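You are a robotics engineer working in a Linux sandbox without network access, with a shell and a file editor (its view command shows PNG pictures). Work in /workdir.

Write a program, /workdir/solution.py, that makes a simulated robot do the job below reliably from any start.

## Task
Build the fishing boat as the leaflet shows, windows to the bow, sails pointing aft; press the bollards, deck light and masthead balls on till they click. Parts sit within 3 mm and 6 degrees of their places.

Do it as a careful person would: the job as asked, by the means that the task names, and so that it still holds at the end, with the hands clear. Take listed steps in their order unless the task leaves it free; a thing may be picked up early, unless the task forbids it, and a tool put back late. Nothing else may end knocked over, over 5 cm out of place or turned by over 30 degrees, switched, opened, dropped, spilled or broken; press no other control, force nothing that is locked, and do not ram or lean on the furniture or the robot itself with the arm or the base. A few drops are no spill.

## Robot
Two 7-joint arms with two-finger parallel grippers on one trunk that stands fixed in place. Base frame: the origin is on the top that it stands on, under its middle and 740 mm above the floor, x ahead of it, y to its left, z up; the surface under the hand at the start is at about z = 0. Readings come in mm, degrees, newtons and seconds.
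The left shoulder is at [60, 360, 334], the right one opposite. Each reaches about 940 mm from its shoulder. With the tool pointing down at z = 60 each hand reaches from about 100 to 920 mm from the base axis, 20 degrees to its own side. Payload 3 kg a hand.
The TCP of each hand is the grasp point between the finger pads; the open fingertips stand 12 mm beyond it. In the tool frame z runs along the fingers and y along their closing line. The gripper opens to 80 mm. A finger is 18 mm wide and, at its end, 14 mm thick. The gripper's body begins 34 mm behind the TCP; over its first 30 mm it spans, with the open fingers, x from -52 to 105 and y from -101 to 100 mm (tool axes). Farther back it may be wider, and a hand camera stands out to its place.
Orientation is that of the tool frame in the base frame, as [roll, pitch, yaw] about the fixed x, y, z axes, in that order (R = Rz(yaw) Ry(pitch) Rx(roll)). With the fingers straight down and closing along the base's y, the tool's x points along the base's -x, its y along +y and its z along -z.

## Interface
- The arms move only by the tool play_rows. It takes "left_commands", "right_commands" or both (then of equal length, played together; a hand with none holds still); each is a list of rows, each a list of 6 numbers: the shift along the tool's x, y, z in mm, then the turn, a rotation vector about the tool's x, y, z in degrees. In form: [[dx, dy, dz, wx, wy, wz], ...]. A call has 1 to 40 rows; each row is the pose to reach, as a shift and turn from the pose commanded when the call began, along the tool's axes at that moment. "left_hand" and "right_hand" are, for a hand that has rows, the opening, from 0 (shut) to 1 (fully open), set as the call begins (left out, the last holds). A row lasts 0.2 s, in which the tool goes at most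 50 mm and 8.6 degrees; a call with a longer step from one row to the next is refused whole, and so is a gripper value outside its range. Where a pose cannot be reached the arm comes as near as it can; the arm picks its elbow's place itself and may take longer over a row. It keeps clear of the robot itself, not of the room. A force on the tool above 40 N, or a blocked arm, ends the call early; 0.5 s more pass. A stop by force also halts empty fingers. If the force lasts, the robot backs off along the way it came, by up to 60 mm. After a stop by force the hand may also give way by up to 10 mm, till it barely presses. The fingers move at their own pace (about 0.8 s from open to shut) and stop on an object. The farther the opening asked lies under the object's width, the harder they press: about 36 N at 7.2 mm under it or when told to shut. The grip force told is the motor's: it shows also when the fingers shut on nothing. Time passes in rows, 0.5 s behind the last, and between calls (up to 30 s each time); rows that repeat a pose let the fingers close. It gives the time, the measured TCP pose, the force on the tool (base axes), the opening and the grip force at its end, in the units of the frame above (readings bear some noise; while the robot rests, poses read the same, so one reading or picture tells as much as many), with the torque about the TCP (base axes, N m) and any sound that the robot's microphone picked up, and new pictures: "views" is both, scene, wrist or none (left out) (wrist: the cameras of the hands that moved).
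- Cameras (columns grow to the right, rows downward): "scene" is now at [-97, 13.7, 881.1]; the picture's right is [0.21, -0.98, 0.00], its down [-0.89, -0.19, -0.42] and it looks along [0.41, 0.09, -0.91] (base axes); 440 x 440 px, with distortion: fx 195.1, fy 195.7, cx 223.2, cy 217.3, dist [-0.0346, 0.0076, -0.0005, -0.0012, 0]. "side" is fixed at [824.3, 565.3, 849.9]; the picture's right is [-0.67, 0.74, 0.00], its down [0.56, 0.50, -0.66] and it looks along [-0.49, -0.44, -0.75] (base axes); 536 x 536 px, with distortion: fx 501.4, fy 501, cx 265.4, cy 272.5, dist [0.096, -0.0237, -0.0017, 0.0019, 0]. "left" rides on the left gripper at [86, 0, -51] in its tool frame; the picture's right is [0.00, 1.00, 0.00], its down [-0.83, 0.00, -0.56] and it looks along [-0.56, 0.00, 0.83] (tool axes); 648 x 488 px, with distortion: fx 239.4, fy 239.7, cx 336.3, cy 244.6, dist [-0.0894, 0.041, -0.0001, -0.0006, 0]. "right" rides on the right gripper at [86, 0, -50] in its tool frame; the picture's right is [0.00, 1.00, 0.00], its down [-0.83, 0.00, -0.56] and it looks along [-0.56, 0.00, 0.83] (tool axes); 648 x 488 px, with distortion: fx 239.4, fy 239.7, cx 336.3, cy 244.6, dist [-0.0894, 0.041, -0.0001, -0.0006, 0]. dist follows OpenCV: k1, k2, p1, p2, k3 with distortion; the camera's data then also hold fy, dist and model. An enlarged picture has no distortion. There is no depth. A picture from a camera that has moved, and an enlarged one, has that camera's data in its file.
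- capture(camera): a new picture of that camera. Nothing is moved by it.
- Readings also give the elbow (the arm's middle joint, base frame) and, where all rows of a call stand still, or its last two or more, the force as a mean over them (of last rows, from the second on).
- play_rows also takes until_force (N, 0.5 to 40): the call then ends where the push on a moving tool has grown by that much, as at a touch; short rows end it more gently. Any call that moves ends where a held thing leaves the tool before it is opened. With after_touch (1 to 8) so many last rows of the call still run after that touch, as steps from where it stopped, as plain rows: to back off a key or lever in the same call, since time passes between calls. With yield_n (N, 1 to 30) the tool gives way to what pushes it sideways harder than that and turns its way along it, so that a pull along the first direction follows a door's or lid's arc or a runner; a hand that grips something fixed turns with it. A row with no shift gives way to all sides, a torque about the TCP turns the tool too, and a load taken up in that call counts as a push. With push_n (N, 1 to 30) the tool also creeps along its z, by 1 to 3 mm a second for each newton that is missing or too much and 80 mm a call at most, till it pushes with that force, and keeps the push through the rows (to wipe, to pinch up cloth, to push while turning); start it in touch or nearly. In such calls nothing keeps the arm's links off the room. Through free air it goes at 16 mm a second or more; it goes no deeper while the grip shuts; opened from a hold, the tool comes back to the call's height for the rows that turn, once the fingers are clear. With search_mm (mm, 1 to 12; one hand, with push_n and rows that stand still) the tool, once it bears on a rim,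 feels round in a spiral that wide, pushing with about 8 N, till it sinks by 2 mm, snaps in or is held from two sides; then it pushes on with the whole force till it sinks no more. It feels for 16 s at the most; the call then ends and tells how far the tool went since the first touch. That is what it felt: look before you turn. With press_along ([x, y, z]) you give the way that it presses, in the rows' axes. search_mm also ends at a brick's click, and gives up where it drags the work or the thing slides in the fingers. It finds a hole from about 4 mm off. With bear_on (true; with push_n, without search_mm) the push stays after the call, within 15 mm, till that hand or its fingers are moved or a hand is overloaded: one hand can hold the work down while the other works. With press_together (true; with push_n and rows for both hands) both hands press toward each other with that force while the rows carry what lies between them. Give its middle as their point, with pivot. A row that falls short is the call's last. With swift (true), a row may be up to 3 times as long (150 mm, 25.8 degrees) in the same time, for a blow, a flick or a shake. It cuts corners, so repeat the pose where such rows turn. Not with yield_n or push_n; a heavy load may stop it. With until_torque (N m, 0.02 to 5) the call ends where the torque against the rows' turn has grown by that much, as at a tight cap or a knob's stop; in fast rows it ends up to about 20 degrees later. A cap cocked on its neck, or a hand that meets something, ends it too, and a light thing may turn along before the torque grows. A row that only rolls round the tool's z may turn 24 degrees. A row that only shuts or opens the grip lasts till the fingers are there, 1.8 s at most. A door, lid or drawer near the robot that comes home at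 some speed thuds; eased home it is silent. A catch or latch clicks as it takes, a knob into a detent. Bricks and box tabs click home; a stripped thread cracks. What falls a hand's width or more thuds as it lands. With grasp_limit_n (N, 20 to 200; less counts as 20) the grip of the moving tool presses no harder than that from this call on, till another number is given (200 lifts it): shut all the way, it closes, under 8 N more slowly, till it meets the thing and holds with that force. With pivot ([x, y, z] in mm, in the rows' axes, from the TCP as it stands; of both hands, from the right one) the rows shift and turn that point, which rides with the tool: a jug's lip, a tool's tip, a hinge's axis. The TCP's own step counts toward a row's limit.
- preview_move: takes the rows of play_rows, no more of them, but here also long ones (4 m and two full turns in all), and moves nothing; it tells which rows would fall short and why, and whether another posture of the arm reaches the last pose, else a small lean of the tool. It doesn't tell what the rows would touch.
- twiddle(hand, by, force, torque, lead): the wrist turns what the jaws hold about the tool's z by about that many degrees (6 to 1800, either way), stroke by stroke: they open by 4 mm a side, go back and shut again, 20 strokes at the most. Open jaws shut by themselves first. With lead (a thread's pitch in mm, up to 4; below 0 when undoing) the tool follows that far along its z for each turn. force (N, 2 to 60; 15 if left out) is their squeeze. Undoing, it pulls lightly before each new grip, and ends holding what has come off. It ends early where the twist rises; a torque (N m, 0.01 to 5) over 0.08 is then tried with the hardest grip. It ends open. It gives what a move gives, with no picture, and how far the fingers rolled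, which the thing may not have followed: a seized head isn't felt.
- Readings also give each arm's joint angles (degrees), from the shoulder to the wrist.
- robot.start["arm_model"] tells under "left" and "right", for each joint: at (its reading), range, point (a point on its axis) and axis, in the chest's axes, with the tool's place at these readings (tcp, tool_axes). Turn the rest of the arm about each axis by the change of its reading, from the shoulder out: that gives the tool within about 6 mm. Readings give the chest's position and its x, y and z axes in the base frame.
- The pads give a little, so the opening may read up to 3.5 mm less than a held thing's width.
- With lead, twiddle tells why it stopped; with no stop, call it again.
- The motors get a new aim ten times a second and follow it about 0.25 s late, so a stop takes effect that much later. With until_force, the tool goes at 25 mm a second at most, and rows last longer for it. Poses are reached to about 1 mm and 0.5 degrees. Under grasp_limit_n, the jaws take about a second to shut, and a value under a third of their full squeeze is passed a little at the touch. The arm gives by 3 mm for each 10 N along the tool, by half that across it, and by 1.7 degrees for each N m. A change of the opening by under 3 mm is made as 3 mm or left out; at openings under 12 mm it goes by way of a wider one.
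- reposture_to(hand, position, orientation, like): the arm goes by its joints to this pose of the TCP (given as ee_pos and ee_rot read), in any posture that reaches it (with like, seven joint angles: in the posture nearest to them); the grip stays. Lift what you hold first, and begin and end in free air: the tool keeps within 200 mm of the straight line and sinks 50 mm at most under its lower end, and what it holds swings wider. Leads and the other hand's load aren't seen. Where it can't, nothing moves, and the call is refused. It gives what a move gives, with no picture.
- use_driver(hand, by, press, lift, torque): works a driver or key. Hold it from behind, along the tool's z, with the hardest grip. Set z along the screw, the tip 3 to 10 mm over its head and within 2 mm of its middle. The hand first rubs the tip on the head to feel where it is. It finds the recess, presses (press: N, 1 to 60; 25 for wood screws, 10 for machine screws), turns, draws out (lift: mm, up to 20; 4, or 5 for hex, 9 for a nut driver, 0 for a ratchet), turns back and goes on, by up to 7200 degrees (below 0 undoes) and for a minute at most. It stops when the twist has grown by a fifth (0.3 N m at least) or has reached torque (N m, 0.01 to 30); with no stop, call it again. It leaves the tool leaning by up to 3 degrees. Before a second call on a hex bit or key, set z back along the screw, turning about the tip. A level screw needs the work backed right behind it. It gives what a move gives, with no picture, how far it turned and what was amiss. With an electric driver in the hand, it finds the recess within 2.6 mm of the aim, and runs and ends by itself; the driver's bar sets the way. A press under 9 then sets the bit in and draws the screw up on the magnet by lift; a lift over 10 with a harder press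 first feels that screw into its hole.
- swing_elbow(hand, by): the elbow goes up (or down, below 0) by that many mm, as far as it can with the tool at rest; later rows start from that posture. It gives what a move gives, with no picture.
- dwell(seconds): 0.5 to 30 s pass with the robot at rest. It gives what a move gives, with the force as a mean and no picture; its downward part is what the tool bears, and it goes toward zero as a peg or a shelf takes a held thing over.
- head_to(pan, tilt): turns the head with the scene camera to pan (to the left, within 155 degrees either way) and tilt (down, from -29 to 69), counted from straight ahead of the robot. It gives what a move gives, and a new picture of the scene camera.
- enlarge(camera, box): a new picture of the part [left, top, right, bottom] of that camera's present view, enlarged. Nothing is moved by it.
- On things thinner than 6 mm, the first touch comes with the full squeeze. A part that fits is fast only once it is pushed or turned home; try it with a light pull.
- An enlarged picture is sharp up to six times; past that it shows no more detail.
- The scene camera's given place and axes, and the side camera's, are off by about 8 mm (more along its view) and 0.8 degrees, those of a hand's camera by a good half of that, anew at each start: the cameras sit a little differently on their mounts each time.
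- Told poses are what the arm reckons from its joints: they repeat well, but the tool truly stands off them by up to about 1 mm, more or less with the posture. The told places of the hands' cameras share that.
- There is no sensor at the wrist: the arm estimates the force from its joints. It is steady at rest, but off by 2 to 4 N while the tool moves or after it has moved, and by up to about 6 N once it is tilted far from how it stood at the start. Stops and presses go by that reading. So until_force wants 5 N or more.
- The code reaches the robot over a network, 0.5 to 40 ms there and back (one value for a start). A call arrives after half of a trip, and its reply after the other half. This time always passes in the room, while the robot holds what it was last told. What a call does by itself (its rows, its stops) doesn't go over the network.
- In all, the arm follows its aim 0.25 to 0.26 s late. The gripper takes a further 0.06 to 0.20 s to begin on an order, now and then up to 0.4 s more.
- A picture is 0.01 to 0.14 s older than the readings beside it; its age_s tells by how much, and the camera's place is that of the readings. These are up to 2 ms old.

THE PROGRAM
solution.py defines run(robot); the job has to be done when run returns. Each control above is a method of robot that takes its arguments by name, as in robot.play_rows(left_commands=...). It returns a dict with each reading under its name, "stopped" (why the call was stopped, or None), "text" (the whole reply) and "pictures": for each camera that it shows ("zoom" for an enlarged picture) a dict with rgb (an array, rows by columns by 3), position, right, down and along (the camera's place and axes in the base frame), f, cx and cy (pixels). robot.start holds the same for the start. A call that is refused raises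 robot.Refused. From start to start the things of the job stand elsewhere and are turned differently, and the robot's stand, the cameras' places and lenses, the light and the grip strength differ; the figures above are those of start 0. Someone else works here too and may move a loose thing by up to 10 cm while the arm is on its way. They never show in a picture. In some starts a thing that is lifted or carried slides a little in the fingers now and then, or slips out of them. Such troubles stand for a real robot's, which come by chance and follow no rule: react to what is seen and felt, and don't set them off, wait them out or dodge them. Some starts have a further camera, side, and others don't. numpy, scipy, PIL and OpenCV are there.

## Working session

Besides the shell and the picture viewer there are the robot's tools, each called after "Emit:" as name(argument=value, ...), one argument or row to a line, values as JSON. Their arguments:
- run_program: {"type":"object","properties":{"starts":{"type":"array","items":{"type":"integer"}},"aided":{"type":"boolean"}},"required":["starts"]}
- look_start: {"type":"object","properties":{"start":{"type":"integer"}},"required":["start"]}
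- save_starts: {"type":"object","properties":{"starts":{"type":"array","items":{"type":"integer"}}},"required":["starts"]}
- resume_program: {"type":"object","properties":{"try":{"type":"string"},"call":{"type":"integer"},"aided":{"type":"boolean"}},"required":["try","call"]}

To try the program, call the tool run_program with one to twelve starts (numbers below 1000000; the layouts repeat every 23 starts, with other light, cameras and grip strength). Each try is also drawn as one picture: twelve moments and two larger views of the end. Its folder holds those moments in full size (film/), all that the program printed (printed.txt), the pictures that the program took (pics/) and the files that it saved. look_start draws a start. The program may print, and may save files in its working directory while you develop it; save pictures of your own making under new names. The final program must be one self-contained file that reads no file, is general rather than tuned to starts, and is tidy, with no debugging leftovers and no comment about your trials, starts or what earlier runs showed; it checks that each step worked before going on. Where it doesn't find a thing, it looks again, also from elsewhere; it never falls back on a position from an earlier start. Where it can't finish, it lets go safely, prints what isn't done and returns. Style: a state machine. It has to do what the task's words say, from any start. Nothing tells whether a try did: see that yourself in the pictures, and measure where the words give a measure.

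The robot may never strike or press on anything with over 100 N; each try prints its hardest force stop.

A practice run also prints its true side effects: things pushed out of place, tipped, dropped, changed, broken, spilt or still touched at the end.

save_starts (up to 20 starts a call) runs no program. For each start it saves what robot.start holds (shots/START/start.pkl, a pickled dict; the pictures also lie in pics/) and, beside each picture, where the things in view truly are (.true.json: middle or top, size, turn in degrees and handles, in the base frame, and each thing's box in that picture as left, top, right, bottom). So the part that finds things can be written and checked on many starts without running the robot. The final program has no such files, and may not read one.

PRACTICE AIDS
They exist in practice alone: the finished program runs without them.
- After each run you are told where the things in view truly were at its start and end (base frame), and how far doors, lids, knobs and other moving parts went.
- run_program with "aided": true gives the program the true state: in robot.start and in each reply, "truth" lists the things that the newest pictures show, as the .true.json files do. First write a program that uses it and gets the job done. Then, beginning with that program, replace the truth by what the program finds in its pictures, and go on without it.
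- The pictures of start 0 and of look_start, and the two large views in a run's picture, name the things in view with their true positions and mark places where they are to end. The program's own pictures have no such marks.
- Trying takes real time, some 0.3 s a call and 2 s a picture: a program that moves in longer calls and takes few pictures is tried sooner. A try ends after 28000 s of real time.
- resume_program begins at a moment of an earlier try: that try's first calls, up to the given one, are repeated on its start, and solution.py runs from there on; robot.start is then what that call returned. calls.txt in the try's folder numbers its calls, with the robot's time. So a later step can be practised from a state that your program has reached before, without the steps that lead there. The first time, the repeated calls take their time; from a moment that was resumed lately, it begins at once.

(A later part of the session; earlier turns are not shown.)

```bash
cd /workdir && python3 - <<'E'
import pickle,numpy as np
o=pickle.load(open('dev/wh.pkl','rb'))
for r in o:
    s=''
    for way in (1,-1):
        rows=[x for x in r['rows'] if x['way']==way]
        if rows:
            h=np.concatenate([x['hsv'] for x in rows]); 
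            s+=f" {'WIN' if way>0 else 'wall'} fr{rows[0]['fr']:.2f} hsv{np.round(np.median(h,0),2)} sh{np.mean([x['shows'] for x in rows]):.1f} g{np.mean([x['gold'] for x in rows]):.1f} k{np.mean([x['black'] for x in rows]):.1f}"
    print(r['run'][-7:],r['call'],r['state'][:5],f"{r['vote']:.2f}",s)
E
```

```text
43_185 62 searc 0.00  WIN fr0.09 hsv[159.64   0.16   0.22] sh1.0 g0.0 k0.5
43_185 275 appro 0.00  WIN fr0.10 hsv[114.19   0.18   0.25] sh1.0 g0.0 k0.6
43_185 277 take 0.00  WIN fr0.12 hsv[189.16   0.2    0.26] sh1.0 g0.0 k0.9
43_185 279 take 0.08  WIN fr0.18 hsv[198.67   0.28   0.26] sh1.0 g0.0 k0.8
43_185 298 check 0.00  WIN fr0.10 hsv[1.6248e+02 3.0000e-02 2.2000e-01] sh1.0 g0.0 k1.0
43_185 301 check 0.91  WIN fr0.60 hsv[2.1155e+02 6.0000e-01 1.6000e-01] sh1.0 g0.0 k0.0 wall fr0.61 hsv[48.17  0.73  0.56] sh1.0 g1.0 k0.0
43_185 305 appro 0.61  WIN fr0.46 hsv[2.0849e+02 4.1000e-01 1.2000e-01] sh0.7 g0.0 k0.3
43_185 307 take 0.00  WIN fr0.59 hsv[2.0622e+02 1.1000e-01 1.0000e-01] sh0.0 g0.0 k1.0
43_185 309 take 0.00  WIN fr0.75 hsv[45.19  0.08  0.12] sh0.0 g0.0 k1.0
43_185 329 check 0.98  WIN fr0.47 hsv[2.0586e+02 4.0000e-01 8.0000e-02] sh1.0 g0.0 k1.0
43_187 295 appro 0.78  WIN fr0.41 hsv[1.6892e+02 4.5000e-01 4.0000e-02] sh1.0 g0.0 k1.0
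43_187 297 take 1.17  WIN fr0.54 hsv[1.8638e+02 4.3000e-01 3.0000e-02] sh1.0 g0.0 k1.0
43_187 299 take 1.70  WIN fr0.71 hsv[1.8211e+02 4.1000e-01 4.0000e-02] sh1.0 g0.0 k1.0
43_187 313 check 0.83  WIN fr0.43 hsv[2.089e+02 5.400e-01 1.600e-01] sh1.0 g0.0 k0.0
43_189 279 appro 0.79  WIN fr0.42 hsv[2.015e+02 5.000e-01 1.000e-01] sh1.0 g0.0 k1.0
43_189 281 take 1.18  WIN fr0.54 hsv[2.0515e+02 5.6000e-01 1.0000e-01] sh1.0 g0.0 k1.0
43_189 283 take 1.66  WIN fr0.71 hsv[2.0544e+02 5.8000e-01 9.0000e-02] sh1.0 g0.0 k1.0
43_189 294 appro 0.81  WIN fr0.42 hsv[2.0624e+02 5.2000e-01 1.3000e-01] sh1.0 g0.0 k0.0
43_189 296 take 1.17  WIN fr0.54 hsv[2.077e+02 5.400e-01 1.300e-01] sh1.0 g0.0 k0.0
43_189 298 take 1.68  WIN fr0.71 hsv[2.0701e+02 5.7000e-01 1.4000e-01] sh1.0 g0.0 k0.0
43_189 312 check 0.84  WIN fr0.43 hsv[2.0906e+02 5.1000e-01 1.6000e-01] sh1.0 g0.0 k0.0
43_191 535 appro 0.00 
43_191 537 take 0.00 
43_191 539 take 0.00 
43_191 555 check 0.00 
43_191 559 check 0.75  WIN fr0.15 hsv[213.51   0.29   0.23] sh1.0 g0.0 k0.6 wall fr0.52 hsv[48.17  0.71  0.68] sh1.0 g1.0 k0.0
43_193 339 appro 0.38  WIN fr0.27 hsv[209.09   0.39   0.27] sh1.0 g0.0 k0.0
43_193 341 take 0.65  WIN fr0.37 hsv[210.86   0.43   0.27] sh1.0 g0.0 k0.0
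43_193 343 take 1.03  WIN fr0.49 hsv[211.46   0.51   0.27] sh1.0 g0.0 k0.0
43_193 365 check 0.39  WIN fr0.28 hsv[2.1205e+02 4.3000e-01 1.7000e-01] sh1.0 g0.0 k0.0
43_195 291 appro 1.44  wall fr0.63 hsv[44.69  0.82  0.38] sh1.0 g1.0 k0.0
43_195 293 take 1.93  wall fr0.79 hsv[46.08  0.81  0.33] sh1.0 g1.0 k0.0
43_195 295 take 2.34  wall fr0.93 hsv[45.8   0.83  0.4 ] sh1.0 g1.0 k0.0
43_195 311 appro 1.35  wall fr0.60 hsv[43.35  0.85  0.37] sh1.0 g1.0 k0.0
43_195 313 take 1.85  wall fr0.77 hsv[43.9   0.82  0.33] sh1.0 g1.0 k0.0
43_195 315 take 2.29  wall fr0.92 hsv[43.8   0.83  0.4 ] sh1.0 g1.0 k0.0
43_195 329 appro 1.46  wall fr0.64 hsv[45.12  0.82  0.37] sh1.0 g1.0 k0.0
43_195 335 appro 0.00  WIN fr0.06 hsv[1.7544e+02 1.5000e-01 2.3000e-01] sh1.0 g0.0 k0.8 wall fr0.06 hsv[48.35  0.53  0.67] sh1.0 g1.0 k0.0
43_195 337 take 0.00  WIN fr0.09 hsv[206.44   0.25   0.3 ] sh1.0 g0.0 k1.0 wall fr0.10 hsv[47.87  0.54  0.71] sh1.0 g1.0 k0.0
43_195 339 take 0.00  WIN fr0.13 hsv[209.9    0.26   0.29] sh1.0 g0.0 k1.0 wall fr0.14 hsv[45.86  0.6   0.77] sh1.0 g1.0 k0.0
43_195 383 check 0.00  WIN fr0.13 hsv[1.714e+02 1.600e-01 8.000e-02] sh1.0 g0.0 k1.0 wall fr0.13 hsv[38.29  0.58  0.38] sh1.0 g1.0 k0.0
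43_195 387 check 0.23  WIN fr0.26 hsv[2.1007e+02 4.2000e-01 2.0000e-01] sh1.0 g0.0 k0.0 wall fr0.27 hsv[47.6   0.65  0.61] sh1.0 g1.0 k0.0
43_197 242 appro 0.62  WIN fr0.36 hsv[209.54   0.47   0.22] sh1.0 g0.0 k0.0
43_197 244 take 0.96  WIN fr0.47 hsv[209.9    0.52   0.23] sh1.0 g0.0 k0.0
43_197 246 take 1.41  WIN fr0.62 hsv[208.91   0.56   0.24] sh1.0 g0.0 k0.0
43_197 262 check 0.64  WIN fr0.37 hsv[213.24   0.53   0.23] sh1.0 g0.0 k0.0
43_199 55 searc 0.19  WIN fr0.24 hsv[2.013e+02 3.300e-01 1.600e-01] sh1.0 g0.0 k0.0 wall fr0.06 hsv[51.56  0.5   0.53] sh1.0 g0.5 k0.0
43_199 385 appro 0.33  wall fr0.26 hsv[45.54  0.66  0.57] sh1.0 g1.0 k0.0
43_199 387 take 0.53  wall fr0.33 hsv[45.81  0.68  0.59] sh1.0 g1.0 k0.0
43_199 389 take 0.86  wall fr0.44 hsv[44.66  0.74  0.61] sh1.0 g1.0 k0.0
43_199 402 check -0.32  wall fr0.26 hsv[33.6   0.38  0.39] sh1.0 g0.0 k0.0
43_199 405 check 0.17  WIN fr0.23 hsv[213.04   0.4    0.26] sh1.0 g0.0 k0.0 wall fr0.24 hsv[46.54  0.65  0.74] sh1.0 g1.0 k0.0
43_199 412 appro 0.76  WIN fr0.40 hsv[2.115e+02 4.900e-01 1.700e-01] sh1.0 g0.0 k0.0
43_199 414 take 1.13  WIN fr0.53 hsv[2.1064e+02 5.4000e-01 1.8000e-01] sh1.0 g0.0 k0.0
43_199 416 take 1.63  WIN fr0.69 hsv[2.1287e+02 5.9000e-01 1.9000e-01] sh1.0 g0.0 k0.0
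43_199 444 check 0.75  WIN fr0.40 hsv[2.0672e+02 2.0000e-01 7.0000e-02] sh1.0 g0.0 k1.0
43_199 447 check 0.82  WIN fr0.56 hsv[2.1333e+02 5.3000e-01 1.8000e-01] sh1.0 g0.0 k0.0 wall fr0.56 hsv[46.22  0.74  0.6 ] sh1.0 g1.0 k0.0
43_199 451 appro 0.76  wall fr0.40 hsv[43.15  0.76  0.64] sh1.0 g1.0 k0.0
43_199 453 take 1.12  wall fr0.53 hsv[43.25  0.76  0.63] sh1.0 g1.0 k0.0
43_199 455 take 1.63  wall fr0.69 hsv[43.87  0.74  0.62] sh1.0 g1.0 k0.0
43_199 468 check 0.76  wall fr0.40 hsv[33.76  0.54  0.37] sh1.0 g1.0 k0.0
43_201 281 appro 0.83  wall fr0.43 hsv[45.93  0.74  0.67] sh1.0 g1.0 k0.0
43_201 283 take 1.24  wall fr0.56 hsv[45.85  0.74  0.71] sh1.0 g1.0 k0.0
43_201 285 take 1.75  wall fr0.73 hsv[43.31  0.76  0.88] sh1.0 g1.0 k0.0
43_201 307 check 0.70  wall fr0.43 hsv[37.04  0.58  0.34] sh0.8 g1.0 k0.0
43_203 292 appro 0.08  wall fr0.18 hsv[46.92  0.65  0.55] sh1.0 g1.0 k0.0
43_203 294 take 0.28  wall fr0.24 hsv[45.71  0.7   0.56] sh1.0 g1.0 k0.0
43_203 296 take 0.56  wall fr0.34 hsv[44.82  0.73  0.6 ] sh1.0 g1.0 k0.0
43_203 311 check -0.11  wall fr0.19 hsv[35.94  0.43  0.43] sh1.0 g0.0 k0.0
43_203 314 check 0.55  WIN fr0.42 hsv[2.1483e+02 5.7000e-01 2.1000e-01] sh1.0 g0.0 k0.0 wall fr0.43 hsv[48.47  0.67  0.62] sh1.0 g1.0 k0.0
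```

```bash
cd /workdir && sed -n 66,200p src/d_kit.py && sed -n 348,362p src/i_scout.py && sed -n 495,530p src/j_builder.py
```

```text
class Kind:
    """What parts of one make share."""

    shape: Shape
    colours: tuple = ()             # its main colour first
    period: float = 0.0             # a turn that leaves it looking the same; 0: it is round
    widths: tuple = ()              # between the fingers along its y and its x; just one if they grip it by a round
    holds: tuple = ()               # heights at which to grip it, the best first
    grippable: tuple = (0, 0)       # the heights between which the pads find a hold
    skews: tuple = (0,)             # by how much the fingers may be turned round it
    clicks: bool = False
    pegged: bool = True             # a peg or socket keeps it upright on the boat
    ways: tuple = (STANDS, LIES, UPENDED)   # how it can rest on a table, the likeliest first
    flatwise: tuple = ()            # further sides, to take it by when it lies with their x upwards
    flip: tuple = ()                # the turn about its middle that swaps its ends, if their outlines are alike
    tokens: tuple = ()              # spots of another colour that tell those ends apart: (middle, outward normal)

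    @property
    def swivels(self):
        """Whether it can turn on its peg and in the fingers, although it matters how it is turned."""
        return self.period > 0 and len(self.widths) == 1

    def flipped(self, pose):
        return pose @ frame(self.shape.middle, rotation=spin(self.flip)) @ frame(-self.shape.middle)

    def sides(self):
        (width, length), height = (*self.widths, 0)[:2], self.shape.high[2]
        depth, reach = (self.grippable[1], width / 2) if length else (height, 2.5)
        sides = [*(Side(frame(yaw=skew), width, length, self.grippable, self.holds, swing=skew - np.clip(skew, -33, 33))
                   for skew in self.skews),
                 Side(frame(yaw=90), length, width, self.grippable, self.holds),
                 Side(frame(depth / 2 * UP, rotation=spin(ON_STARBOARD)), depth, length, (-reach, reach), (2.5,))]
        return tuple(side for side in sides if 0 < side.width <= 72)

    def rests(self):
        """For each of its ways, once it has settled: (pose with its middle over the origin, period)."""
        rests = []
        for way in self.ways:
            slopes = span(20 * (way not in (STANDS, ON_DOME)), 0.5)
            poses = [frame(rotation=spin([0, slope, 0]) @ spin(way)) @ frame(-self.shape.middle) for slope in slopes]
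            heights = np.array([-carry(pose, self.shape.corners)[:, 2].min() for pose in poses])
            k = np.where(heights == ndimage.minimum_filter1d(heights, 3), np.abs(slopes), np.inf).argmin()
            rests.append((raised(poses[k], heights[k]), self.period if way in (STANDS, UPENDED) else 360))
        return rests

    @property
    def usual_rests(self):
        """Those that it is found in unless it has tumbled."""
        return self.rests[:1 + self.ways.index(STANDS)] if STANDS in self.ways else self.rests


def lamp(colour):
    return Kind(Shape([lathe([(6.45, 0), (6.45, 12.9), (3.75, 16.8), (3.2, 17)])], [circle(3.6, 0)], step=0.6),
                (colour,), widths=(13,), holds=(10.5,), grippable=(0, 12))


def sail(colour, height, foot, head, holds):
    web = plate([(-7, 6), (-foot, 7), head, (-7, height - 2)], -1.5, 1.5)
    over_cloth = [Side(frame([0, 9.7 * face, 0], 90 * face), 16, 0, (0, height), (height - 12, height - 6), dip=8)
                  for face in (1, -1)]
    return Kind(Shape([lathe([(8, 0), (8, height)]), web], [circle(6.3, height)]), (colour,), 360, (16,), holds,
                (0, height), (0, 22, -22, 45, -45, 58, -58), ways=(ON_PORT, ON_STARBOARD, ON_LEECH),
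                flatwise=over_cloth)


def fish_load(colour):
    corner = circle(1.8, 0, count=12)[:4, :2] + [14.1, 20]
    outline = np.concatenate([corner, corner[::-1] * [-1, 1], -corner, corner[::-1] * [1, -1]])
    return Kind(Shape([prism(outline, 0, 24)], [rectangle(28.6, 40.3, 24)]), (colour, "white"), 180,
                (44, 32), (19, 22), (0, 24), pegged=False, ways=BOX_WAYS,
                flip=UPENDED, tokens=[((x, 0, 20), UP) for x in (-9, 0, 9)])


HULL = Kind(hull_shape(), ("wood", "white", "black"), 360)
RACK = Kind(rack_shape(), ("wood", "white"), 360)
LEAFLET = Kind(Shape([plate([(0, 0), (153, 262), (156, 260), (4, 0)], -213, 213)],
                     plain=[plate([(4, 0), (156, 260), (200, 0)], -213, 213)], step=4, grain=6), ("white",), 360)
WINCH = Kind(Shape([lathe([(11, 0), (11, 3)]), lathe([(10.9, 3), (10.9, 19)]), lathe([(11, 19), (11, 22)])],
                   [circle(5.15, 22)]), ("moss", "wood", "black"),
             widths=(22,), holds=(13, 16), grippable=(0, 22), ways=(STANDS, LIES), flip=UPENDED)
BOLLARD = Kind(Shape([lathe([(6.35, 0), (6, 11)]), lathe([(5.65, 2), (7.55, 15.5), (5.9, 17), (1.2, 18.2)])],
                     [circle(3.95, 0)], step=0.6),
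               ("black",), widths=(15,), holds=(11, 13), grippable=(0, 16), clicks=True, ways=DOME_WAYS)
DECKHOUSE = Kind(Shape([block(89.6, 53.6, 0, 26)], [rectangle(9, 9, 26, x) for x in (23.5, -23.5)]), ("white",),
                 180, (54, 90), (20, 25), (0, 26), ways=BOX_WAYS, flip=UPENDED)
SMOKESTACK = Kind(Shape([lathe([(12.4, 0), (12.4, 46)]), lathe([(12.6, 27.4), (12.6, 37.6)])], [circle(4.8, 46)]),
                  ("black", "white"), widths=(25,), holds=(34, 40), grippable=(0, 46))
WHEELHOUSE = Kind(wheelhouse_shape(), ("gold", "black"), 360, (46, 40), (22, 28), (0, 32),
                  ways=(*BOX_WAYS, ON_STARBOARD, ON_STERN), flip=(0, 0, 180),
                  tokens=(*(((20, y, 20), (1, 0, 0)) for y in (-13.6, 0, 13.6)),
                          *(((9, 23 * side, 20), (0, side, 0)) for side in (1, -1))))
ROOF = Kind(Shape([block(45.4, 57.4, 0, 7.8), *(peg(2.6, 7.8, 15, 0, y) for y in (20.5, -20.5))],
                  [rectangle(8.9, 8.9, 7.8)]), ("red",), 180, (58, 46), (9,), (0, 8),
            ways=(STANDS, ON_PEGS, LIES, ON_PORT), flip=UPENDED, tokens=[((0, y, 14), UP) for y in (20.5, -20.5)])
DECK_LIGHT = Kind(Shape([lathe([(7.5, 0), (7.9, 1.5), (7.9, 14.9), (6.8, 17), (5.3, 19), (2.3, 20.2)])],
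                        [circle(3.95, 0)], step=0.6),
                  ("gold",), widths=(16,), holds=(11, 13), grippable=(0, 15), clicks=True,
                  ways=(LIES, STANDS, UPENDED, ON_DOME))
MAST = Kind(Shape([peg(5, 18.2, 130), peg(2.9, 130, 139.6)], plain=[lathe([(5, 0), (5, 18.2)])]),
            ("pine", "black"), widths=(10,), holds=(112, 122), grippable=(0, 130), ways=(LIES, STANDS),
            flip=UPENDED, tokens=[(5 * way + 14 * UP, way) for way in circle(1, 0, count=4)])
COLLAR = Kind(Shape([peg(9.6, 0, 15.8)], [circle(6.3, 15.8)], step=0.6), ("gold", "black"),
              widths=(19,), holds=(10,), grippable=(0, 16), ways=(STANDS, LIES), flip=UPENDED)
ORANGE_SAIL = sail("orange", 85, 78, (-43, 71), (76, 82))
WHITE_SAIL = sail("white", 72, 56, (-31, 59.5), (66, 72))
BALL = Kind(Shape([lathe([(7.4, 0), (7.4, 10.4), (5.6, 14.2), (2.9, 15.9), (1, 16.6)])], [circle(3.95, 0)], step=0.6),
            ("blue",), widths=(15,), holds=(10,), grippable=(0, 12), clicks=True, ways=DOME_WAYS)


@dataclass(eq=False)
class Step:
    """A part and its seat on the hull."""

    name: str
    kind: Kind
    seat: tuple                     # (x, y, z) of the part's underside, in the hull's axes
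    slide: float                    # how far above its seat it meets the peg or socket
    racked: tuple = None            # where on the rack it is kept, for those that are
    on: "Step" = None               # the part that it is set on, if that is not the hull
    early: tuple = (0,)             # how far above its seat it may be let go, to slide down by itself


CABIN_ROOF = Step("cabin roof", ROOF, (SQUARE_POST, 0, 120), 16)
FORE_MAST = Step("fore mast", MAST, (FORE_SOCKET, 0, DECK), 23, (75, 35, RACK_TOP))
AFT_MAST = Step("aft mast", MAST, (AFT_SOCKET, 0, DECK), 35, (-75, 35, RACK_TOP))
STEPS = [
    Step("winch drum", WINCH, (WINCH_PEG, 0, DECK), 18),
    Step("port bollard", BOLLARD, (STERN_PEGS, 26, DECK), 9),
    Step("starboard bollard", BOLLARD, (STERN_PEGS, -26, DECK), 9),
    Step("orange fish load", fish_load("orange"), (HOLD + 19, 0, DECK), 7.5),
    Step("teal fish load", fish_load("teal"), (HOLD - 19, 0, DECK), 7.5),
    Step("deckhouse", DECKHOUSE, ((SQUARE_POST + ROUND_POST) / 2, 0, DECK), 74),
    Step("smokestack", SMOKESTACK, (ROUND_POST, 0, 88), 32),
    def rests(self, kind):
        """The ways in which a loose part of that kind may lie."""
        return kind.rests if kind in self.tumbled else kind.usual_rests

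    def faced(self, views, part, pose):
        """The pose, turned end for end if the part's tokens say so; in doubt, the way that it was known to stand."""
        kind, ends = part.kind, 2 * (part.kind.flip == UPENDED)
        if not kind.flip or (ends and kind not in self.tumbled):
            return pose
        known = 0 if part.pose is None else 0.1 * round(pose[:3, ends] @ part.pose[:3, ends])
        return kind.flipped(pose) if facing(views, kind, pose) + known < 0 else pose

    def identify(self, hand, point, radius):
        """Looks closely at a spot, and notes the part that lies there; tells whether there was one."""
        view, floor = hand.look(point, 1.1 * radius + 12), round(point[2] - SPOT_HEIGHT)
    def look_from_abeam(self, part, distance):
        """Takes a free hand to see a part on the boat from the side, a sail from half aft; the view, or None."""
        hull = self.world.hull.pose
        side = hull[:2, 1] * np.sign(part.local[1, 3].round(-1) or -hull[:2, 1] @ hull[:2, 3])
        side = side - part.kind.swivels * part.pose[:2, 0]
        hand = self.go_and_look(carry(part.pose, part.shape.middle), distance, slants=(40, 30, 50, 20), side=side,
                                skip=[part])
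        if hand:
            self.scout.track(self.scout.wide(hand), self.world.hull)
            return self.scout.close_view(hand, part, 14)
        return None

    def inspect(self):
        """Measures the part on the boat, from a second side if one picture leaves doubt; tells whether it is there."""
        step, part, kind = self.step, self.part, self.step.kind
        views = [self.scout.close_view(self.hand, part, 14)]
        if not kind.swivels:
            sighting = self.scout.measure_fitted(views, step, self.world.seat(step))
            plain = sighting.credible and (not kind.tokens or facing(views, kind, part.pose) > 0.3)
            if (kind.clicks and sighting.cover > 0.4) or (plain and (self.faults() <= TOLERANCES).all()):
                return True
        view = self.look_from_abeam(part, 200)
        sighting = self.scout.measure_fitted([*views, view] if view else views, step, self.world.seat(step))
        return sighting.cover > 0.25 and (kind.clicks or sighting.share > 0.3)

    def check(self):
        """A part is in place once it has clicked, or is seen or felt there. Else it is pressed, retaken or sought."""
        step, part = self.step, self.part
        if not (step.kind.clicks and self.hand.clicked):
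            if not (self.faults()[0] > -3.5 if self.felt else self.inspect()):
                return self.miss(part, part.pose[:3, 3], 150.0)
            proud, turned, tipped = self.faults() > TOLERANCES
            if self.pushes < 2 and (proud or tipped or step.kind.clicks):
                return State.PUSH_HOME
            if turned or tipped or step.kind.clicks or self.faults()[0] > 5:
                self.rejected = True
```

```bash
cd /workdir && python3 - <<'E'
import sys
sys.path.insert(0,'dev')
from ed import *
sub('d_kit.py', '''(middle, outward normal)

''','''(middle, outward normal)
    shaded: tuple = ()              # what its main colour passes for in the shade

''')
sub('d_kit.py','''ON_STERN), flip=(0, 0, 180),
''','''ON_STERN), flip=(0, 0, 180), shaded=("pine",),
''')
sub('i_scout.py','@ normal - 0.15, 0)','@ normal - 0.08, 0)')
sub('i_scout.py','view.sample(view.mask(kind.colours[0]), points)','view.sample(view.mask(kind.colours[0], *kind.shaded), points)')
E
python3 dev/lint.py; python3 build.py dev/tail.py dev/opt.py; python3 dev/n30.py 43 44; python3 - <<'E'
import pickle,numpy as np
o=pickle.load(open('/workdir/dev/wh.pkl','rb'))
print(np.round(sorted(r['vote'] for r in o),2))
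E
python3 build.py; python3 -c "import solution"; wc solution.py; tail -5 solution.py
```

```text
unused top []
70
[0.   0.   0.   0.   0.   0.   0.   0.02 0.03 0.05 0.06 0.1  0.11 0.11
 0.29 0.29 0.31 0.32 0.33 0.37 0.49 0.53 0.54 0.59 0.6  0.69 0.74 0.75
 0.77 0.83 0.85 0.86 0.87 0.96 0.96 0.97 0.97 0.97 0.99 1.   1.02 1.04
 1.04 1.05 1.05 1.07 1.08 1.17 1.19 1.24 1.33 1.34 1.38 1.38 1.39 1.45
 1.56 1.62 1.65 1.67 1.84 1.84 1.87 1.89 1.91 1.96 2.06 2.14 2.5  2.55]
  3081  19695 164359 solution.py
        return State.DONE


def run(robot):
    Builder(robot).run()
```

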